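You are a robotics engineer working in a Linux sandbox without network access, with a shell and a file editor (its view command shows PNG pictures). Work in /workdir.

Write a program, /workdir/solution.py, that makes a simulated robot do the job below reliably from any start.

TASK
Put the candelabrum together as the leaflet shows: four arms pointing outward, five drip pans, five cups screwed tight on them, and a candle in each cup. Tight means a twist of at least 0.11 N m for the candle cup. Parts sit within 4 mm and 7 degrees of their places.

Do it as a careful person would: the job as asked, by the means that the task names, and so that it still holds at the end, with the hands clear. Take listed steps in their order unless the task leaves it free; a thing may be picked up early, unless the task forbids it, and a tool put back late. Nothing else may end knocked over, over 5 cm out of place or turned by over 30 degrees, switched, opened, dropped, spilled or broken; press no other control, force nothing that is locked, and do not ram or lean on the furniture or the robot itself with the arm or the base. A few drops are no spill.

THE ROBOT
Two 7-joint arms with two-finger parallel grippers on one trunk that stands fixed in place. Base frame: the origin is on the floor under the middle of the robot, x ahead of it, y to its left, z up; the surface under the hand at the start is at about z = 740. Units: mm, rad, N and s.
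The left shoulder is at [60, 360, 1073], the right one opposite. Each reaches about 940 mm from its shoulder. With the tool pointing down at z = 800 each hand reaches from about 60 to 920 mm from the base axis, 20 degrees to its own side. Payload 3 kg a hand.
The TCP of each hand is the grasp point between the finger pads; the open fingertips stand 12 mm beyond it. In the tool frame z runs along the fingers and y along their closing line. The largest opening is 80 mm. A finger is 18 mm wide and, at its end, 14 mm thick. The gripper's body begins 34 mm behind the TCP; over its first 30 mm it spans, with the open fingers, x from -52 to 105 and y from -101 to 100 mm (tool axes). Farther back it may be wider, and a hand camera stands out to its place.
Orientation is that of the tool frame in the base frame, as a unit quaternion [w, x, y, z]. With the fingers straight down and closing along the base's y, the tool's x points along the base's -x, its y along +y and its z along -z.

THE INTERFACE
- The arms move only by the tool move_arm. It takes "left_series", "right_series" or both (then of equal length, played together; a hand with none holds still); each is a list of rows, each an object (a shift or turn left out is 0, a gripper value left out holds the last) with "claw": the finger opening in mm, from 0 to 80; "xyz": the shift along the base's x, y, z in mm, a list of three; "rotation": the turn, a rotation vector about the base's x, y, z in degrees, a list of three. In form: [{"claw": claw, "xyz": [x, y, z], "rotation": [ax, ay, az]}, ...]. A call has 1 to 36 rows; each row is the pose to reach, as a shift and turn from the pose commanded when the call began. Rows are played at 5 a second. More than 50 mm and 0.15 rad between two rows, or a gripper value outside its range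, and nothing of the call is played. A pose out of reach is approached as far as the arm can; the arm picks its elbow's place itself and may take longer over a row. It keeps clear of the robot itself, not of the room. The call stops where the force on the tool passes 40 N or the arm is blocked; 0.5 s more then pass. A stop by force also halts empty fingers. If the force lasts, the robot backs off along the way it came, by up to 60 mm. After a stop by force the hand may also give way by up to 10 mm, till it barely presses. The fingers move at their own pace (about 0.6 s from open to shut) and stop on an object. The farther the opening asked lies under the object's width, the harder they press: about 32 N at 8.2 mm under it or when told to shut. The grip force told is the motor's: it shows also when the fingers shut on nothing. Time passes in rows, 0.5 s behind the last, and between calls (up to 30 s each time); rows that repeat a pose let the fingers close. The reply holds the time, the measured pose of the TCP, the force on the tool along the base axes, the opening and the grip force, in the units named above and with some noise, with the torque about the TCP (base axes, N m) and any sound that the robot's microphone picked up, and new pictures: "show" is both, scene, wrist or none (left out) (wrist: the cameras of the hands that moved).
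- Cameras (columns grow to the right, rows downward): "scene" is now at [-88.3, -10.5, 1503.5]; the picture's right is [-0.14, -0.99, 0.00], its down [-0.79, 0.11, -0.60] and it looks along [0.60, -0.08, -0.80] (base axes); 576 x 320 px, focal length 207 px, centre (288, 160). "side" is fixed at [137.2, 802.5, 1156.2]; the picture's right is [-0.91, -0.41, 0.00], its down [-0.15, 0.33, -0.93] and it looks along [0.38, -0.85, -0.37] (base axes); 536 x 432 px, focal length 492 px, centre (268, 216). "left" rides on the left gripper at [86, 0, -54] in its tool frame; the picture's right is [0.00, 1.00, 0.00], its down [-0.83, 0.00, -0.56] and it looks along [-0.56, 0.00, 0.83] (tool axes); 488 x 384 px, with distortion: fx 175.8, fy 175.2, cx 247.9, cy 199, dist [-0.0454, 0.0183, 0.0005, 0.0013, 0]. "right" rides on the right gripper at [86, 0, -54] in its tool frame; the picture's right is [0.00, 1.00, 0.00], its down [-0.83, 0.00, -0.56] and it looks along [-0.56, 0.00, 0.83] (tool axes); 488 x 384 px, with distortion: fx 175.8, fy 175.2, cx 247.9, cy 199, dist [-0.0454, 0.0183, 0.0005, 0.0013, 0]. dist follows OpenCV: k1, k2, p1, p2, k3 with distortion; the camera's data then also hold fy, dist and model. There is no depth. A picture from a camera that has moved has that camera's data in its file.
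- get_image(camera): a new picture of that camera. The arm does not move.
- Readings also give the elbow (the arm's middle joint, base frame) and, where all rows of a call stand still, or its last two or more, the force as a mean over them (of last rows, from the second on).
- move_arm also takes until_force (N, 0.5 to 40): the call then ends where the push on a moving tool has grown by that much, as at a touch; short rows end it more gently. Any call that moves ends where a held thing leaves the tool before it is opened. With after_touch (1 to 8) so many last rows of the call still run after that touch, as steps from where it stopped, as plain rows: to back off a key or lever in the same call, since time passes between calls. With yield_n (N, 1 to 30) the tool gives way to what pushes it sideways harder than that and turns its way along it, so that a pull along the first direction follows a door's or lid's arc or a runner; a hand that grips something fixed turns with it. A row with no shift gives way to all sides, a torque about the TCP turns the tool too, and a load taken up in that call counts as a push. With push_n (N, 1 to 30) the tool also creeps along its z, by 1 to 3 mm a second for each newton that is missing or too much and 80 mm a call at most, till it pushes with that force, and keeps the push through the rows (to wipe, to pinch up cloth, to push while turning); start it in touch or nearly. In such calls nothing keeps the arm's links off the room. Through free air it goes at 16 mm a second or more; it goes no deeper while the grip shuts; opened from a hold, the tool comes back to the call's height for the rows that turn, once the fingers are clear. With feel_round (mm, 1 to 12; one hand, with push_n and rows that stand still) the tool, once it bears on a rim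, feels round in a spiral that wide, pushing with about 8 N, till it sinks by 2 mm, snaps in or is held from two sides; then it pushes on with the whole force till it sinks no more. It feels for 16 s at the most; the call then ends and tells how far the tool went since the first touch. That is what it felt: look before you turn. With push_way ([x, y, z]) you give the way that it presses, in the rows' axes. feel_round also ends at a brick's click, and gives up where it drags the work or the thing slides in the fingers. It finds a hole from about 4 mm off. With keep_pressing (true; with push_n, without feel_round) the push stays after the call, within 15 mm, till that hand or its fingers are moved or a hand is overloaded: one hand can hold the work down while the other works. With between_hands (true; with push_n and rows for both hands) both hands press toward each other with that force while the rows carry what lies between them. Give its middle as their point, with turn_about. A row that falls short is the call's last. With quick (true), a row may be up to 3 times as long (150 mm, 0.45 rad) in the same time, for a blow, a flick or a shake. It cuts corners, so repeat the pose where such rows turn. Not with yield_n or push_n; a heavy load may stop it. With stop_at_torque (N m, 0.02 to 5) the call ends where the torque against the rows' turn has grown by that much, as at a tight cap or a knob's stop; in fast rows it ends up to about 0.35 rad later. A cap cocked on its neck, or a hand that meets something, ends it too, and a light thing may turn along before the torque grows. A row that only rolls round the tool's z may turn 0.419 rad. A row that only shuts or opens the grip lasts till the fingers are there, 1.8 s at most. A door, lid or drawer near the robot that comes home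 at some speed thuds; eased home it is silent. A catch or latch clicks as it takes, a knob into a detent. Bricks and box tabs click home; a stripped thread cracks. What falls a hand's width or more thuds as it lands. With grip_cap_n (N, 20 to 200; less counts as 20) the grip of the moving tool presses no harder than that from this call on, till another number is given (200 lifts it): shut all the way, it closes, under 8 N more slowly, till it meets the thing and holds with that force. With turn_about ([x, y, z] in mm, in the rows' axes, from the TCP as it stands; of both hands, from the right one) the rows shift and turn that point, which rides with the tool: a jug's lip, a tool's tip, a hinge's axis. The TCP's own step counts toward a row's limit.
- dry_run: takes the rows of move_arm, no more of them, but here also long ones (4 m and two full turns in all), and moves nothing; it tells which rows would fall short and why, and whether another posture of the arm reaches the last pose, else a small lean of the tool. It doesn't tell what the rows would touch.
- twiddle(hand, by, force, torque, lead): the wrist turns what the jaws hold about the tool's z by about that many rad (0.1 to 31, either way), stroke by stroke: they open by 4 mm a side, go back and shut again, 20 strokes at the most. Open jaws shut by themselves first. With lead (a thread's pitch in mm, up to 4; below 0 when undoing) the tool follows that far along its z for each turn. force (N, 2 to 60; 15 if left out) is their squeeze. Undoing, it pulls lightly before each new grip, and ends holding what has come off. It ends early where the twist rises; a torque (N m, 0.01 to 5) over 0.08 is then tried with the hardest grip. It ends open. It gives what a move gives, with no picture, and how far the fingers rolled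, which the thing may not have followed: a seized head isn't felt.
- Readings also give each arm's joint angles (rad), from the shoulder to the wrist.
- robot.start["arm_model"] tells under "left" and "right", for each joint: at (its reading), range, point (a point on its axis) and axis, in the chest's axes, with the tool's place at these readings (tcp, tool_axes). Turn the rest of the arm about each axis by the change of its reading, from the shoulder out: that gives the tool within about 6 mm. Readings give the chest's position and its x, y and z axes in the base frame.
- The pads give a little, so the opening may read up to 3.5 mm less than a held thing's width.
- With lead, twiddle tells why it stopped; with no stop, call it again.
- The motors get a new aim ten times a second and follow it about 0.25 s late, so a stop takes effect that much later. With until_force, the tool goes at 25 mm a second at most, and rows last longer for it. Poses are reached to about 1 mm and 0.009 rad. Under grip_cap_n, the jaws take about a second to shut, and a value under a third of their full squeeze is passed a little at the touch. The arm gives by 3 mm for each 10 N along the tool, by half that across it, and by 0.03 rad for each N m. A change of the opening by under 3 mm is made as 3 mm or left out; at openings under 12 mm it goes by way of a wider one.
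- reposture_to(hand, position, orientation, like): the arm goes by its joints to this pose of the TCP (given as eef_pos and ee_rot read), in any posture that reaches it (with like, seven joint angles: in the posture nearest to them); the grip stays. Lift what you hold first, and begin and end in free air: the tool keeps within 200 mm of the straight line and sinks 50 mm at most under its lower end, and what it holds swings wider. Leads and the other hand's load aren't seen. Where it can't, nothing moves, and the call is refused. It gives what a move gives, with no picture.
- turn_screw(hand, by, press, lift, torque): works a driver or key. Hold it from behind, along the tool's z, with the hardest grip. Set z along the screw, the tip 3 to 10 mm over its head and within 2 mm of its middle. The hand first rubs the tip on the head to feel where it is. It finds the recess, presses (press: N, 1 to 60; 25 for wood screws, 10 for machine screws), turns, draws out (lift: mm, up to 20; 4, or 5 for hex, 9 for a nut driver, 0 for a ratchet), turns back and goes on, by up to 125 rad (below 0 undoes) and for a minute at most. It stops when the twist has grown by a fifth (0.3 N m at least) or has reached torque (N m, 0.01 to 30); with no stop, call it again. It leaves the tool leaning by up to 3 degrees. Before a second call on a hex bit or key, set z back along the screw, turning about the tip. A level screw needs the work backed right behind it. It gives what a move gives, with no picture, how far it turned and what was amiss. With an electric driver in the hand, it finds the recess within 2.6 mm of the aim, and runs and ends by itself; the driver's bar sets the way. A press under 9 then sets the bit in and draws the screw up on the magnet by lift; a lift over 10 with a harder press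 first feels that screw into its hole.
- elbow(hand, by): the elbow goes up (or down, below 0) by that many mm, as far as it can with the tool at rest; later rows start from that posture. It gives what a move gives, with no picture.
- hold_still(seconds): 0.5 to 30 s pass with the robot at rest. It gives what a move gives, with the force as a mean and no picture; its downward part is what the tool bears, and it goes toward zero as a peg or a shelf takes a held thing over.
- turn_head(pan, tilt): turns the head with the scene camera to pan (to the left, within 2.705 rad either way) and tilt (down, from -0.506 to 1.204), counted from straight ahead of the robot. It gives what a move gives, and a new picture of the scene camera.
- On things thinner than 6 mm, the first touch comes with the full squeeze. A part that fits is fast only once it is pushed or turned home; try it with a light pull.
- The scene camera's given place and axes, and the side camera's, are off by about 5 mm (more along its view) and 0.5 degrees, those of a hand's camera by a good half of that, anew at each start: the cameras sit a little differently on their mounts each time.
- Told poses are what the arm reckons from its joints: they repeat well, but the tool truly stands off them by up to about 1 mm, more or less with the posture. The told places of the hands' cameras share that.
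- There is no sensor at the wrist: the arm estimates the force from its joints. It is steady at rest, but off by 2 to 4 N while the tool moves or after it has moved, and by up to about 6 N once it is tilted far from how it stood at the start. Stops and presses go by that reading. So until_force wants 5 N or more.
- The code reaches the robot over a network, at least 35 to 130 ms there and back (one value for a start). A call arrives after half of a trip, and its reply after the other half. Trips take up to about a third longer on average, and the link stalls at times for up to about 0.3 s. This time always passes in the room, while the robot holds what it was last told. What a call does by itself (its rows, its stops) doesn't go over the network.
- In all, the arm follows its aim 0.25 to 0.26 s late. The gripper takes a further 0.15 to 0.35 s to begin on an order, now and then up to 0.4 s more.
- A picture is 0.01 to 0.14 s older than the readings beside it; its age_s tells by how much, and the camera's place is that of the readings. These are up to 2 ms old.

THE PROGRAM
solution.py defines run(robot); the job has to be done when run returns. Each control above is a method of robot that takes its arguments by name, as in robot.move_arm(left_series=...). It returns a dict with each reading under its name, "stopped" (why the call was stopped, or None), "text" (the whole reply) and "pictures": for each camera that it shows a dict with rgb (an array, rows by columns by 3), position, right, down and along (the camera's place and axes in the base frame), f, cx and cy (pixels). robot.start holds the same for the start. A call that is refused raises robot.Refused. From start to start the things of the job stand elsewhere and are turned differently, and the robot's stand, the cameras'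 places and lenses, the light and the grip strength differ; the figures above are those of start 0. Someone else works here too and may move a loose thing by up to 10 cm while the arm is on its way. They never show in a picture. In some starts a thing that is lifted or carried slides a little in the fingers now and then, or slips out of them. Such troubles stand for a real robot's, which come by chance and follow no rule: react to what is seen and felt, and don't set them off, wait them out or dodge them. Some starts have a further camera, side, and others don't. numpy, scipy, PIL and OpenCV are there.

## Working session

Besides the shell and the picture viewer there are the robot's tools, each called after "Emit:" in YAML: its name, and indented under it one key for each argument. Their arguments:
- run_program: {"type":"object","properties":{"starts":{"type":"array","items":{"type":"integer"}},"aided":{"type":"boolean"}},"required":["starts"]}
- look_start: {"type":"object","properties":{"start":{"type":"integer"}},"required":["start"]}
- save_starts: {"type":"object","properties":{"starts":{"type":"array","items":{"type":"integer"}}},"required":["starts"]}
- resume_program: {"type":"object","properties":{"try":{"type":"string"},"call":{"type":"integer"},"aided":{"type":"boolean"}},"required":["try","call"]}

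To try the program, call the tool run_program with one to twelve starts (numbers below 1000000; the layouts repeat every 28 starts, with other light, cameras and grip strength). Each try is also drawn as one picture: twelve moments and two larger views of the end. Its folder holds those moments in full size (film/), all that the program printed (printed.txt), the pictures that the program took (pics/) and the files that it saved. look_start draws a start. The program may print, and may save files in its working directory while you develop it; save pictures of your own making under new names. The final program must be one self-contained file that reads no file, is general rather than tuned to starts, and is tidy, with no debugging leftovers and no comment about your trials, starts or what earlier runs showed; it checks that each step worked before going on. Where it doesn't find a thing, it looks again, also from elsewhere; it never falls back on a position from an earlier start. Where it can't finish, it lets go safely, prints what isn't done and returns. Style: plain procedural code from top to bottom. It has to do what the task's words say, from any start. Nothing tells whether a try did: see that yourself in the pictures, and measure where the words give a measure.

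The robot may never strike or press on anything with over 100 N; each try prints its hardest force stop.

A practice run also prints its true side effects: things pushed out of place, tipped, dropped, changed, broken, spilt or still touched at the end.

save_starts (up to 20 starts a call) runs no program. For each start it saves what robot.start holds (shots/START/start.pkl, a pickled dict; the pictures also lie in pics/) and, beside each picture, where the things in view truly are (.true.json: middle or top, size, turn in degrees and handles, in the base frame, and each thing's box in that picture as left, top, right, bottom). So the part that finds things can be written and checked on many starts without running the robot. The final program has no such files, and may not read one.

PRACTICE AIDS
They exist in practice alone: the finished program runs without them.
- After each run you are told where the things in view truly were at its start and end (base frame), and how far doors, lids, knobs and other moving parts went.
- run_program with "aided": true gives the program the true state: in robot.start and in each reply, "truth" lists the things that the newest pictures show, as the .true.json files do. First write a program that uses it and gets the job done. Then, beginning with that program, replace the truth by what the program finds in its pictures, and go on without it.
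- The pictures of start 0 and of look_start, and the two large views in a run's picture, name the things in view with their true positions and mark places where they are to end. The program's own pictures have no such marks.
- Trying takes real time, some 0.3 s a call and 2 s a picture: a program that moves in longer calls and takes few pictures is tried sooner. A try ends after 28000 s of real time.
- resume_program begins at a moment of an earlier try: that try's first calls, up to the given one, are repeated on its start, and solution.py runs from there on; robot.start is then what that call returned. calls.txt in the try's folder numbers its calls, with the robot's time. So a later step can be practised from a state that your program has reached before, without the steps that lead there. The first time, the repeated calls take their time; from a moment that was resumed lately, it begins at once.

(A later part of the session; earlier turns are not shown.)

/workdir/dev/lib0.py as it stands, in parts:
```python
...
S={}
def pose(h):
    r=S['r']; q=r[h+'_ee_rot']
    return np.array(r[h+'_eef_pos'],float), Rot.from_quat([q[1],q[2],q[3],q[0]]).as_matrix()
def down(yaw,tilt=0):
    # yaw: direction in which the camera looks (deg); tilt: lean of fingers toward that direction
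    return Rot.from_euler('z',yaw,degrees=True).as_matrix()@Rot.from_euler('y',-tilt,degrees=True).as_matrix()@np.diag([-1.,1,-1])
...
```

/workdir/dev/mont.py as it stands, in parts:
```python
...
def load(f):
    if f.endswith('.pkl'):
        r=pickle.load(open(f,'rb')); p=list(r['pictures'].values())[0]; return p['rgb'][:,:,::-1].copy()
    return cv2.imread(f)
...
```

View /workdir/view/a.png

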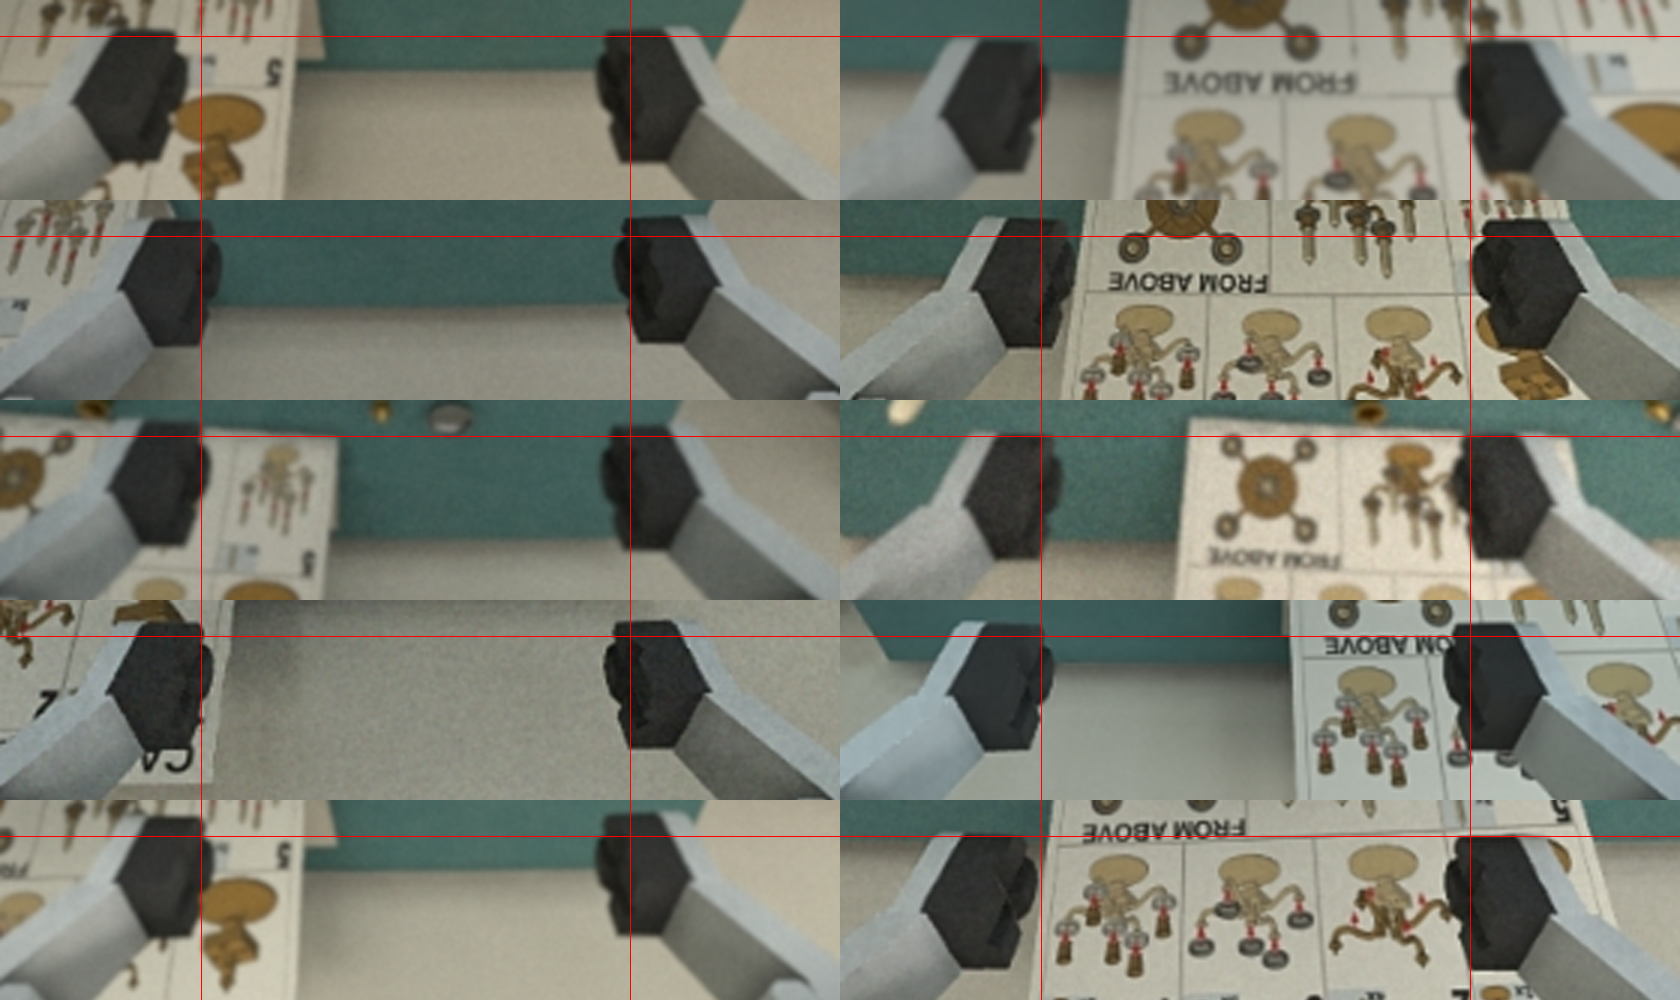

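```bash
cd /workdir && cat dev/lib0.py > solution.py; cat >> solution.py <<'E'
def both(goal):
    ser={}; n=1
    for h,(p,R) in goal.items():
        p0,R0=pose(h); rv=Rot.from_matrix(R@R0.T).as_rotvec(); d=np.array(p)-p0
        ser[h]=(d,rv); n=max(n,int(np.ceil(max(np.linalg.norm(d)/45,np.linalg.norm(rv)/0.14))))
    S['r']=S['robot'].move_arm(show='wrist',**{h+'_series':[{'xyz':(d*min(1,i/n)).tolist(),'rotation':(np.degrees(rv)*min(1,i/n)).tolist()} for i in range(1,n+3)] for h,(d,rv) in ser.items()})
    return S['r']
def run(robot):
    S['robot']=robot; S['r']=robot.start
    out=[]
    for x,y in [(420,0),(420,320),(720,320),(720,0)]:
        out.append(both({'left':([x,y+40,1030],down(0,-30)),'right':([x,y-540,1030],down(0,-30))}))
    pickle.dump(out,open('survey.pkl','wb'))
E
cat > dev/c.py <<'E'
import pickle,numpy as np,cv2,json,glob
for f in sorted(glob.glob('runs/004_start0/pics/*left.json'))[:4]:
    j=json.load(open(f)); print(f,j['position'],j['along'],j['age_s'])
E
python3 dev/c.py
```

```text
runs/004_start0/pics/000_left.json [421.0, 178.6, 1136.7] [0.562, -0.0018, -0.8271] 0.023
runs/004_start0/pics/006_left.json [506.3, 31.9, 889.2] [0.5368, -0.1552, -0.8292] 0.041
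runs/004_start0/pics/008_left.json [506.1, 30.9, 827.7] [0.5428, -0.1558, -0.8252] 0.022
runs/004_start0/pics/013_left.json [506.0, 30.5, 1054.2] [0.5438, -0.1561, -0.8246] 0.043
```

Emit:
run_program:
  starts: [0,1,2,3,4,5,6,7,8,9]

```text
start 0: the program ran to its end; ended at 10 s after 4 calls; force stops 0; side effects: none; picture: runs/007_start0/film.png
truly, at the start (base frame, mm): candelabrum arm middle [551.0, 19.0, 761.0], turned 164.0 degrees; candelabrum arm middle [646.0, -182.0, 761.0], turned -19.0 degrees; candelabrum arm middle [349.0, 202.0, 766.0], turned -86.0 degrees; candelabrum arm middle [366.0, -260.0, 761.0], turned -87.0 degrees; drip pan middle [670.0, 209.0, 746.0], turned 144.0 degrees; short candle middle [330.0, -471.0, 790.0], turned -89.0 degrees; drip pan middle [394.0, 363.0, 746.0], turned -18.0 degrees; short candle middle [383.0, -469.0, 790.0], turned -89.0 degrees; drip pan middle [381.0, -150.0, 746.0], turned 98.0 degrees; short candle middle [436.0, -468.0, 790.0], turned -89.0 degrees; drip pan middle [513.0, 296.0, 746.0], turned 72.0 degrees; short candle middle [489.0, -467.0, 790.0], turned -89.0 degrees; drip pan middle [641.0, 97.0, 746.0], turned 6.0 degrees; short candle middle [542.0, -466.0, 790.0], turned -89.0 degrees; candle cup middle [296.0, -116.0, 756.0], turned -146.0 degrees; candle cup middle [615.0, -356.0, 756.0], turned 118.0 degrees
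truly, at the end (base frame, mm): candelabrum arm middle [551.0, 19.0, 761.0], turned 164.0 degrees; candelabrum arm middle [646.0, -182.0, 761.0], turned -19.0 degrees; candelabrum arm middle [349.0, 202.0, 766.0], turned -86.0 degrees; candelabrum arm middle [366.0, -260.0, 761.0], turned -87.0 degrees; drip pan middle [670.0, 209.0, 746.0], turned 144.0 degrees; short candle middle [330.0, -471.0, 790.0], turned -89.0 degrees; drip pan middle [394.0, 363.0, 746.0], turned -18.0 degrees; short candle middle [383.0, -469.0, 790.0], turned -89.0 degrees; drip pan middle [381.0, -150.0, 746.0], turned 98.0 degrees; short candle middle [436.0, -468.0, 790.0], turned -89.0 degrees; drip pan middle [513.0, 296.0, 746.0], turned 72.0 degrees; short candle middle [489.0, -467.0, 790.0], turned -89.0 degrees; drip pan middle [641.0, 97.0, 746.0], turned 6.0 degrees; short candle middle [542.0, -466.0, 790.0], turned -89.0 degrees; candle cup middle [296.0, -116.0, 756.0], turned -146.0 degrees; candle cup middle [615.0, -356.0, 756.0], turned 118.0 degrees

start 1: the program ran to its end; ended at 11 s after 4 calls; force stops 0; side effects: none; picture: runs/007_start1/film.png
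truly, at the start (base frame, mm): candelabrum arm middle [420.0, -278.0, 761.0], turned -44.0 degrees; candelabrum arm middle [570.0, -315.0, 761.0], turned 18.0 degrees; candelabrum arm middle [436.0, 140.0, 761.0], turned 21.0 degrees; candelabrum arm middle [764.0, -107.0, 761.0], turned 141.0 degrees; drip pan middle [471.0, -98.0, 746.0], turned 170.0 degrees; short candle middle [479.0, -502.0, 790.0], turned -86.0 degrees; drip pan middle [510.0, 260.0, 746.0], turned 61.0 degrees; short candle middle [531.0, -498.0, 790.0], turned -86.0 degrees; drip pan middle [698.0, 192.0, 746.0], turned -106.0 degrees; short candle middle [584.0, -495.0, 790.0], turned -86.0 degrees; drip pan middle [791.0, 92.0, 746.0], turned 88.0 degrees; short candle middle [637.0, -491.0, 790.0], turned -86.0 degrees; drip pan middle [690.0, 302.0, 746.0], turned -136.0 degrees; short candle middle [690.0, -487.0, 790.0], turned -86.0 degrees; candle cup middle [607.0, -630.0, 756.0], turned 55.0 degrees; candle cup middle [488.0, -165.0, 756.0], turned 34.0 degrees
truly, at the end (base frame, mm): candelabrum arm middle [420.0, -278.0, 761.0], turned -44.0 degrees; candelabrum arm middle [570.0, -315.0, 761.0], turned 18.0 degrees; candelabrum arm middle [436.0, 140.0, 761.0], turned 21.0 degrees; candelabrum arm middle [764.0, -107.0, 761.0], turned 141.0 degrees; drip pan middle [471.0, -98.0, 746.0], turned 170.0 degrees; short candle middle [479.0, -502.0, 790.0], turned -86.0 degrees; drip pan middle [510.0, 260.0, 746.0], turned 61.0 degrees; short candle middle [531.0, -498.0, 790.0], turned -86.0 degrees; drip pan middle [698.0, 192.0, 746.0], turned -106.0 degrees; short candle middle [584.0, -495.0, 790.0], turned -86.0 degrees; drip pan middle [791.0, 92.0, 746.0], turned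 88.0 degrees; short candle middle [637.0, -491.0, 790.0], turned -86.0 degrees; drip pan middle [690.0, 302.0, 746.0], turned -136.0 degrees; short candle middle [690.0, -487.0, 790.0], turned -86.0 degrees; candle cup middle [607.0, -630.0, 756.0], turned 55.0 degrees; candle cup middle [488.0, -165.0, 756.0], turned 34.0 degrees

start 2: the program ran to its end; ended at 11 s after 4 calls; force stops 0; side effects: none; picture: runs/007_start2/film.png
truly, at the start (base frame, mm): candelabrum arm middle [540.0, -110.0, 761.0], turned -96.0 degrees; candelabrum arm middle [580.0, 154.0, 769.0], turned 68.0 degrees; candelabrum arm middle [516.0, 194.0, 766.0], turned -80.0 degrees; candelabrum arm middle [791.0, 219.0, 761.0], turned 12.0 degrees; drip pan middle [445.0, 214.0, 746.0], turned -3.0 degrees; short candle middle [561.0, -497.0, 790.0], turned -84.0 degrees; drip pan middle [534.0, 354.0, 746.0], turned -79.0 degrees; short candle middle [613.0, -492.0, 790.0], turned -84.0 degrees; drip pan middle [868.0, 299.0, 746.0], turned 137.0 degrees; short candle middle [666.0, -487.0, 790.0], turned -84.0 degrees; drip pan middle [779.0, 96.0, 746.0], turned 21.0 degrees; short candle middle [719.0, -482.0, 790.0], turned -84.0 degrees; drip pan middle [473.0, -20.0, 746.0], turned -140.0 degrees; short candle middle [772.0, -477.0, 790.0], turned -84.0 degrees; candle cup middle [570.0, -247.0, 756.0], turned -20.0 degrees; candle cup middle [660.0, -280.0, 756.0], turned 31.0 degrees
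truly, at the end (base frame, mm): candelabrum arm middle [540.0, -110.0, 761.0], turned -96.0 degrees; candelabrum arm middle [580.0, 154.0, 769.0], turned 68.0 degrees; candelabrum arm middle [516.0, 194.0, 766.0], turned -80.0 degrees; candelabrum arm middle [791.0, 219.0, 761.0], turned 12.0 degrees; drip pan middle [445.0, 214.0, 746.0], turned -3.0 degrees; short candle middle [561.0, -497.0, 790.0], turned -84.0 degrees; drip pan middle [534.0, 354.0, 746.0], turned -79.0 degrees; short candle middle [613.0, -492.0, 790.0], turned -84.0 degrees; drip pan middle [868.0, 299.0, 746.0], turned 137.0 degrees; short candle middle [666.0, -487.0, 790.0], turned -84.0 degrees; drip pan middle [779.0, 96.0, 746.0], turned 21.0 degrees; short candle middle [719.0, -482.0, 790.0], turned -84.0 degrees; drip pan middle [473.0, -20.0, 746.0], turned -140.0 degrees; short candle middle [772.0, -477.0, 790.0], turned -84.0 degrees; candle cup middle [570.0, -247.0, 756.0], turned -20.0 degrees; candle cup middle [660.0, -280.0, 756.0], turned 31.0 degrees

start 3: the program ran to its end; ended at 10 s after 4 calls; force stops 0; side effects: none; picture: runs/007_start3/film.png
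truly, at the start (base frame, mm): candelabrum arm middle [544.0, 322.0, 761.0], turned 139.0 degrees; candelabrum arm middle [430.0, -283.0, 761.0], turned -122.0 degrees; candelabrum arm middle [464.0, 262.0, 761.0], turned 90.0 degrees; candelabrum arm middle [355.0, -88.0, 761.0], turned 106.0 degrees; drip pan middle [608.0, 228.0, 746.0], turned -17.0 degrees; short candle middle [343.0, -475.0, 790.0], turned -86.0 degrees; drip pan middle [595.0, 89.0, 746.0], turned 9.0 degrees; short candle middle [396.0, -471.0, 790.0], turned -86.0 degrees; drip pan middle [445.0, 9.0, 746.0], turned 154.0 degrees; short candle middle [449.0, -468.0, 790.0], turned -86.0 degrees; drip pan middle [635.0, 18.0, 746.0], turned -87.0 degrees; short candle middle [502.0, -464.0, 790.0], turned -86.0 degrees; drip pan middle [619.0, -209.0, 746.0], turned 8.0 degrees; short candle middle [555.0, -461.0, 790.0], turned -86.0 degrees; candle cup middle [579.0, -281.0, 756.0], turned 117.0 degrees; candle cup middle [664.0, -273.0, 756.0], turned -171.0 degrees
truly, at the end (base frame, mm): candelabrum arm middle [544.0, 322.0, 761.0], turned 139.0 degrees; candelabrum arm middle [430.0, -283.0, 761.0], turned -122.0 degrees; candelabrum arm middle [464.0, 262.0, 761.0], turned 90.0 degrees; candelabrum arm middle [355.0, -88.0, 761.0], turned 106.0 degrees; drip pan middle [608.0, 228.0, 746.0], turned -17.0 degrees; short candle middle [343.0, -475.0, 790.0], turned -86.0 degrees; drip pan middle [595.0, 89.0, 746.0], turned 9.0 degrees; short candle middle [396.0, -471.0, 790.0], turned -86.0 degrees; drip pan middle [445.0, 9.0, 746.0], turned 154.0 degrees; short candle middle [449.0, -468.0, 790.0], turned -86.0 degrees; drip pan middle [635.0, 18.0, 746.0], turned -87.0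 degrees; short candle middle [502.0, -464.0, 790.0], turned -86.0 degrees; drip pan middle [619.0, -209.0, 746.0], turned 8.0 degrees; short candle middle [555.0, -461.0, 790.0], turned -86.0 degrees; candle cup middle [579.0, -281.0, 756.0], turned 117.0 degrees; candle cup middle [664.0, -273.0, 756.0], turned -171.0 degrees

start 4: the program ran to its end; ended at 10 s after 4 calls; force stops 0; side effects: none; picture: runs/007_start4/film.png
truly, at the start (base frame, mm): candelabrum arm middle [496.0, -312.0, 761.0], turned -101.0 degrees; candelabrum arm middle [435.0, -74.0, 761.0], turned -103.0 degrees; candelabrum arm middle [567.0, 300.0, 761.0], turned -3.0 degrees; candelabrum arm middle [353.0, 16.0, 761.0], turned -80.0 degrees; drip pan middle [423.0, 227.0, 746.0], turned -130.0 degrees; short candle middle [362.0, -552.0, 790.0], turned -80.0 degrees; drip pan middle [680.0, 273.0, 746.0], turned -175.0 degrees; short candle middle [414.0, -543.0, 790.0], turned -80.0 degrees; drip pan middle [541.0, 227.0, 746.0], turned -22.0 degrees; short candle middle [466.0, -533.0, 790.0], turned -80.0 degrees; drip pan middle [698.0, 106.0, 746.0], turned -142.0 degrees; short candle middle [518.0, -524.0, 790.0], turned -80.0 degrees; drip pan middle [608.0, 90.0, 746.0], turned -88.0 degrees; short candle middle [570.0, -514.0, 790.0], turned -80.0 degrees; candle cup middle [607.0, -51.0, 756.0], turned -126.0 degrees; candle cup middle [599.0, -276.0, 756.0], turned -37.0 degrees
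truly, at the end (base frame, mm): candelabrum arm middle [496.0, -312.0, 761.0], turned -101.0 degrees; candelabrum arm middle [435.0, -74.0, 761.0], turned -103.0 degrees; candelabrum arm middle [567.0, 300.0, 761.0], turned -3.0 degrees; candelabrum arm middle [353.0, 16.0, 761.0], turned -80.0 degrees; drip pan middle [423.0, 227.0, 746.0], turned -130.0 degrees; short candle middle [362.0, -552.0, 790.0], turned -80.0 degrees; drip pan middle [680.0, 273.0, 746.0], turned -175.0 degrees; short candle middle [414.0, -543.0, 790.0], turned -80.0 degrees; drip pan middle [541.0, 227.0, 746.0], turned -22.0 degrees; short candle middle [466.0, -533.0, 790.0], turned -80.0 degrees; drip pan middle [698.0, 106.0, 746.0], turned -142.0 degrees; short candle middle [518.0, -524.0, 790.0], turned -80.0 degrees; drip pan middle [608.0, 90.0, 746.0], turned -88.0 degrees; short candle middle [570.0, -514.0, 790.0], turned -80.0 degrees; candle cup middle [607.0, -51.0, 756.0], turned -126.0 degrees; candle cup middle [599.0, -276.0, 756.0], turned -37.0 degrees

start 5: the program ran to its end; ended at 11 s after 4 calls; force stops 0; side effects: none; picture: runs/007_start5/film.png
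truly, at the start (base frame, mm): candelabrum arm middle [787.0, 83.0, 761.0], turned 71.0 degrees; candelabrum arm middle [731.0, 20.0, 761.0], turned -90.0 degrees; candelabrum arm middle [560.0, 323.0, 761.0], turned -172.0 degrees; candelabrum arm middle [442.0, -29.0, 761.0], turned -29.0 degrees; drip pan middle [568.0, 191.0, 746.0], turned -68.0 degrees; short candle middle [403.0, -551.0, 790.0], turned -87.0 degrees; drip pan middle [675.0, 22.0, 746.0], turned -6.0 degrees; short candle middle [456.0, -548.0, 790.0], turned -87.0 degrees; drip pan middle [477.0, -140.0, 746.0], turned 83.0 degrees; short candle middle [509.0, -545.0, 790.0], turned -87.0 degrees; drip pan middle [442.0, 289.0, 746.0], turned 139.0 degrees; short candle middle [562.0, -542.0, 790.0], turned -87.0 degrees; drip pan middle [693.0, 156.0, 746.0], turned -121.0 degrees; short candle middle [615.0, -539.0, 790.0], turned -87.0 degrees; candle cup middle [590.0, -405.0, 756.0], turned 30.0 degrees; candle cup middle [428.0, -434.0, 756.0], turned -56.0 degrees
truly, at the end (base frame, mm): candelabrum arm middle [787.0, 83.0, 761.0], turned 71.0 degrees; candelabrum arm middle [731.0, 20.0, 761.0], turned -90.0 degrees; candelabrum arm middle [560.0, 323.0, 761.0], turned -172.0 degrees; candelabrum arm middle [442.0, -29.0, 761.0], turned -29.0 degrees; drip pan middle [568.0, 191.0, 746.0], turned -68.0 degrees; short candle middle [403.0, -551.0, 790.0], turned -87.0 degrees; drip pan middle [675.0, 22.0, 746.0], turned -6.0 degrees; short candle middle [456.0, -548.0, 790.0], turned -87.0 degrees; drip pan middle [477.0, -140.0, 746.0], turned 83.0 degrees; short candle middle [509.0, -545.0, 790.0], turned -87.0 degrees; drip pan middle [442.0, 289.0, 746.0], turned 139.0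 degrees; short candle middle [562.0, -542.0, 790.0], turned -87.0 degrees; drip pan middle [693.0, 156.0, 746.0], turned -121.0 degrees; short candle middle [615.0, -539.0, 790.0], turned -87.0 degrees; candle cup middle [590.0, -405.0, 756.0], turned 30.0 degrees; candle cup middle [428.0, -434.0, 756.0], turned -56.0 degrees

start 6: the program ran to its end; ended at 10 s after 4 calls; force stops 0; side effects: none; picture: runs/007_start6/film.png
truly, at the start (base frame, mm): candelabrum arm middle [733.0, 7.0, 761.0], turned 2.0 degrees; candelabrum arm middle [471.0, -144.0, 761.0], turned 116.0 degrees; candelabrum arm middle [510.0, 310.0, 761.0], turned 29.0 degrees; candelabrum arm middle [436.0, 74.0, 761.0], turned -168.0 degrees; drip pan middle [402.0, 292.0, 746.0], turned 141.0 degrees; short candle middle [449.0, -464.0, 790.0], turned -64.0 degrees; drip pan middle [407.0, 0.0, 746.0], turned 166.0 degrees; short candle middle [496.0, -441.0, 790.0], turned -64.0 degrees; drip pan middle [686.0, 385.0, 746.0], turned 26.0 degrees; short candle middle [544.0, -418.0, 790.0], turned -64.0 degrees; drip pan middle [825.0, 252.0, 746.0], turned -180.0 degrees; short candle middle [592.0, -395.0, 790.0], turned -64.0 degrees; drip pan middle [754.0, -173.0, 746.0], turned -19.0 degrees; short candle middle [640.0, -372.0, 790.0], turned -64.0 degrees; candle cup middle [682.0, -199.0, 756.0], turned -20.0 degrees; candle cup middle [472.0, -8.0, 756.0], turned 38.0 degrees
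truly, at the end (base frame, mm): candelabrum arm middle [733.0, 7.0, 761.0], turned 2.0 degrees; candelabrum arm middle [471.0, -144.0, 761.0], turned 116.0 degrees; candelabrum arm middle [510.0, 310.0, 761.0], turned 29.0 degrees; candelabrum arm middle [436.0, 74.0, 761.0], turned -168.0 degrees; drip pan middle [402.0, 292.0, 746.0], turned 141.0 degrees; short candle middle [449.0, -464.0, 790.0], turned -64.0 degrees; drip pan middle [407.0, 0.0, 746.0], turned 166.0 degrees; short candle middle [496.0, -441.0, 790.0], turned -64.0 degrees; drip pan middle [686.0, 385.0, 746.0], turned 26.0 degrees; short candle middle [544.0, -418.0, 790.0], turned -64.0 degrees; drip pan middle [825.0, 252.0, 746.0], turned -180.0 degrees; short candle middle [592.0, -395.0, 790.0], turned -64.0 degrees; drip pan middle [754.0, -173.0, 746.0], turned -19.0 degrees; short candle middle [640.0, -372.0, 790.0], turned -64.0 degrees; candle cup middle [682.0, -199.0, 756.0], turned -20.0 degrees; candle cup middle [472.0, -8.0, 756.0], turned 38.0 degrees

start 7: the program ran to its end; ended at 11 s after 4 calls; force stops 0; side effects: none; picture: runs/007_start7/film.png
truly, at the start (base frame, mm): candelabrum arm middle [445.0, 106.0, 761.0], turned -97.0 degrees; candelabrum arm middle [783.0, -184.0, 761.0], turned 0.0 degrees; candelabrum arm middle [551.0, -354.0, 761.0], turned 171.0 degrees; candelabrum arm middle [724.0, -18.0, 761.0], turned 119.0 degrees; drip pan middle [597.0, 132.0, 746.0], turned -89.0 degrees; short candle middle [618.0, -640.0, 790.0], turned -58.0 degrees; drip pan middle [570.0, 294.0, 746.0], turned 85.0 degrees; short candle middle [663.0, -612.0, 790.0], turned -58.0 degrees; drip pan middle [739.0, 116.0, 746.0], turned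 8.0 degrees; short candle middle [707.0, -584.0, 790.0], turned -58.0 degrees; drip pan middle [818.0, -57.0, 746.0], turned 103.0 degrees; short candle middle [752.0, -556.0, 790.0], turned -58.0 degrees; drip pan middle [842.0, 174.0, 746.0], turned 8.0 degrees; short candle middle [797.0, -528.0, 790.0], turned -58.0 degrees; candle cup middle [459.0, -551.0, 756.0], turned -115.0 degrees; candle cup middle [724.0, -352.0, 756.0], turned -4.0 degrees
truly, at the end (base frame, mm): candelabrum arm middle [445.0, 106.0, 761.0], turned -97.0 degrees; candelabrum arm middle [783.0, -184.0, 761.0], turned 0.0 degrees; candelabrum arm middle [551.0, -354.0, 761.0], turned 171.0 degrees; candelabrum arm middle [724.0, -18.0, 761.0], turned 119.0 degrees; drip pan middle [597.0, 132.0, 746.0], turned -89.0 degrees; short candle middle [618.0, -640.0, 790.0], turned -58.0 degrees; drip pan middle [570.0, 294.0, 746.0], turned 85.0 degrees; short candle middle [663.0, -612.0, 790.0], turned -58.0 degrees; drip pan middle [739.0, 116.0, 746.0], turned 8.0 degrees; short candle middle [707.0, -584.0, 790.0], turned -58.0 degrees; drip pan middle [818.0, -57.0, 746.0], turned 103.0 degrees; short candle middle [752.0, -556.0, 790.0], turned -58.0 degrees; drip pan middle [842.0, 174.0, 746.0], turned 8.0 degrees; short candle middle [797.0, -528.0, 790.0], turned -58.0 degrees; candle cup middle [459.0, -551.0, 756.0], turned -115.0 degrees; candle cup middle [724.0, -352.0, 756.0], turned -4.0 degrees

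start 8: the program ran to its end; ended at 10 s after 4 calls; force stops 0; side effects: none; picture: runs/007_start8/film.png
truly, at the start (base frame, mm): candelabrum arm middle [548.0, -318.0, 761.0], turned -112.0 degrees; candelabrum arm middle [446.0, -159.0, 761.0], turned 86.0 degrees; candelabrum arm middle [743.0, -8.0, 761.0], turned 86.0 degrees; candelabrum arm middle [791.0, 136.0, 761.0], turned 179.0 degrees; drip pan middle [433.0, -59.0, 746.0], turned 84.0 degrees; short candle middle [534.0, -442.0, 790.0], turned -104.0 degrees; drip pan middle [421.0, 256.0, 746.0], turned -169.0 degrees; short candle middle [586.0, -455.0, 790.0], turned -104.0 degrees; drip pan middle [585.0, 199.0, 746.0], turned -139.0 degrees; short candle middle [637.0, -468.0, 790.0], turned -104.0 degrees; drip pan middle [539.0, 306.0, 746.0], turned -91.0 degrees; short candle middle [688.0, -482.0, 790.0], turned -104.0 degrees; drip pan middle [747.0, -117.0, 746.0], turned 155.0 degrees; short candle middle [740.0, -495.0, 790.0], turned -104.0 degrees; candle cup middle [488.0, -281.0, 756.0], turned 90.0 degrees; candle cup middle [653.0, -314.0, 756.0], turned 123.0 degrees
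truly, at the end (base frame, mm): candelabrum arm middle [548.0, -318.0, 761.0], turned -112.0 degrees; candelabrum arm middle [446.0, -159.0, 761.0], turned 86.0 degrees; candelabrum arm middle [743.0, -8.0, 761.0], turned 86.0 degrees; candelabrum arm middle [791.0, 136.0, 761.0], turned 179.0 degrees; drip pan middle [433.0, -59.0, 746.0], turned 84.0 degrees; short candle middle [534.0, -442.0, 790.0], turned -104.0 degrees; drip pan middle [421.0, 256.0, 746.0], turned -169.0 degrees; short candle middle [586.0, -455.0, 790.0], turned -104.0 degrees; drip pan middle [585.0, 199.0, 746.0], turned -139.0 degrees; short candle middle [637.0, -468.0, 790.0], turned -104.0 degrees; drip pan middle [539.0, 306.0, 746.0], turned -91.0 degrees; short candle middle [688.0, -482.0, 790.0], turned -104.0 degrees; drip pan middle [747.0, -117.0, 746.0], turned 155.0 degrees; short candle middle [740.0, -495.0, 790.0], turned -104.0 degrees; candle cup middle [488.0, -281.0, 756.0], turned 90.0 degrees; candle cup middle [653.0, -314.0, 756.0], turned 123.0 degrees

start 9: the program ran to its end; ended at 12 s after 4 calls; force stops 0; side effects: none; picture: runs/007_start9/film.png
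truly, at the start (base frame, mm): candelabrum arm middle [630.0, -238.0, 761.0], turned 28.0 degrees; candelabrum arm middle [604.0, 121.0, 769.0], turned 90.0 degrees; candelabrum arm middle [681.0, 15.0, 761.0], turned -173.0 degrees; candelabrum arm middle [639.0, 329.0, 761.0], turned 171.0 degrees; drip pan middle [486.0, 106.0, 746.0], turned -91.0 degrees; short candle middle [641.0, -497.0, 790.0], turned -90.0 degrees; drip pan middle [492.0, 279.0, 746.0], turned 81.0 degrees; short candle middle [694.0, -498.0, 790.0], turned -90.0 degrees; drip pan middle [829.0, 320.0, 746.0], turned 3.0 degrees; short candle middle [747.0, -498.0, 790.0], turned -90.0 degrees; drip pan middle [685.0, 227.0, 746.0], turned 172.0 degrees; short candle middle [800.0, -499.0, 790.0], turned -90.0 degrees; drip pan middle [568.0, 2.0, 746.0], turned -16.0 degrees; short candle middle [853.0, -499.0, 790.0], turned -90.0 degrees; candle cup middle [615.0, -410.0, 756.0], turned 47.0 degrees; candle cup middle [736.0, -317.0, 756.0], turned 145.0 degrees
truly, at the end (base frame, mm): candelabrum arm middle [630.0, -238.0, 761.0], turned 28.0 degrees; candelabrum arm middle [604.0, 121.0, 769.0], turned 90.0 degrees; candelabrum arm middle [681.0, 15.0, 761.0], turned -173.0 degrees; candelabrum arm middle [639.0, 329.0, 761.0], turned 171.0 degrees; drip pan middle [486.0, 106.0, 746.0], turned -91.0 degrees; short candle middle [641.0, -497.0, 790.0], turned -90.0 degrees; drip pan middle [492.0, 279.0, 746.0], turned 81.0 degrees; short candle middle [694.0, -498.0, 790.0], turned -90.0 degrees; drip pan middle [829.0, 320.0, 746.0], turned 3.0 degrees; short candle middle [747.0, -498.0, 790.0], turned -90.0 degrees; drip pan middle [685.0, 227.0, 746.0], turned 172.0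 degrees; short candle middle [800.0, -499.0, 790.0], turned -90.0 degrees; drip pan middle [568.0, 2.0, 746.0], turned -16.0 degrees; short candle middle [853.0, -499.0, 790.0], turned -90.0 degrees; candle cup middle [615.0, -410.0, 756.0], turned 47.0 degrees; candle cup middle [736.0, -317.0, 756.0], turned 145.0 degrees
```

```bash
cd /workdir && cat > dev/c.py <<'E'
import pickle,numpy as np,cv2,json,glob
from scipy.spatial.transform import Rotation as Rot
for s in [0,5]:
  for r in pickle.load(open(f'runs/007_start{s}/survey.pkl','rb'))[:3]:
    for h in ['left','right']:
        p=r['pictures'][h]; q=r[h+'_ee_rot']; R=Rot.from_quat([*q[1:],q[0]]).as_matrix()
        print(h,np.round(R.T@(p['position']-r[h+'_eef_pos']),1),np.round(R.T@p['along'],4),end=' ')
    print()
rows=[]
for s,k,h in [(2,0,'left'),(2,2,'right'),(3,1,'right'),(8,1,'right')]:
    r=pickle.load(open(f'runs/007_start{s}/survey.pkl','rb'))[k]
    im=r['pictures'][h]['rgb']; L=np.log(cv2.GaussianBlur(im.astype(np.float32),(0,0),0.6)+6)
    Q=L[...,0]-L[...,1]; Y=L[...,1]-L[...,2]
    m=Q<-0.2; q0=np.median(Q[m]); y0=np.median(Y[m]); print(s,h,q0,y0,np.median(im[m],0))
    f=lambda a:cv2.applyColorMap(np.clip(a*255,0,255).astype(np.uint8),cv2.COLORMAP_JET)
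    rows.append(np.hstack([im[...,::-1],f(Q-q0),f(Y-y0)])[:340])
cv2.imwrite('view/a.png',np.vstack(rows))
E
python3 dev/c.py
```

```text
left [ 86.9  -0.7 -54.3] [-5.626e-01 -6.000e-04  8.268e-01] right [ 86.    1.  -54.3] [-5.636e-01 -7.000e-04  8.261e-01] 
left [ 87.2  -0.6 -54.1] [-5.628e-01 -4.000e-04  8.266e-01] right [ 85.6   1.4 -54.8] [-0.5622 -0.0027  0.827 ] 
left [ 86.8  -0.4 -54.3] [-0.5624 -0.0014  0.8269] right [ 85.8   1.3 -54.5] [-0.5627 -0.0026  0.8266] 
left [ 87.   -0.5 -54.6] [-5.621e-01 -4.000e-04  8.270e-01] right [ 84.6   1.4 -53.2] [-0.561  -0.0009  0.8279] 
left [ 87.2  -0.1 -54.5] [-0.5625 -0.0021  0.8268] right [ 84.6   1.2 -53.5] [-5.627e-01  3.000e-04  8.267e-01] 
left [ 86.9  -0.4 -54. ] [-0.5627 -0.0011  0.8267] right [ 84.7   1.3 -53.4] [-5.617e-01  3.000e-04  8.273e-01] 
2 left -0.32947254 0.04560876 [57. 81. 77.]
2 right -0.2712257 0.0700407 [73. 98. 91.]
3 right -0.3580227 0.012551308 [62. 92. 91.]
8 right -0.29481292 0.065071344 [65. 90. 84.]
```

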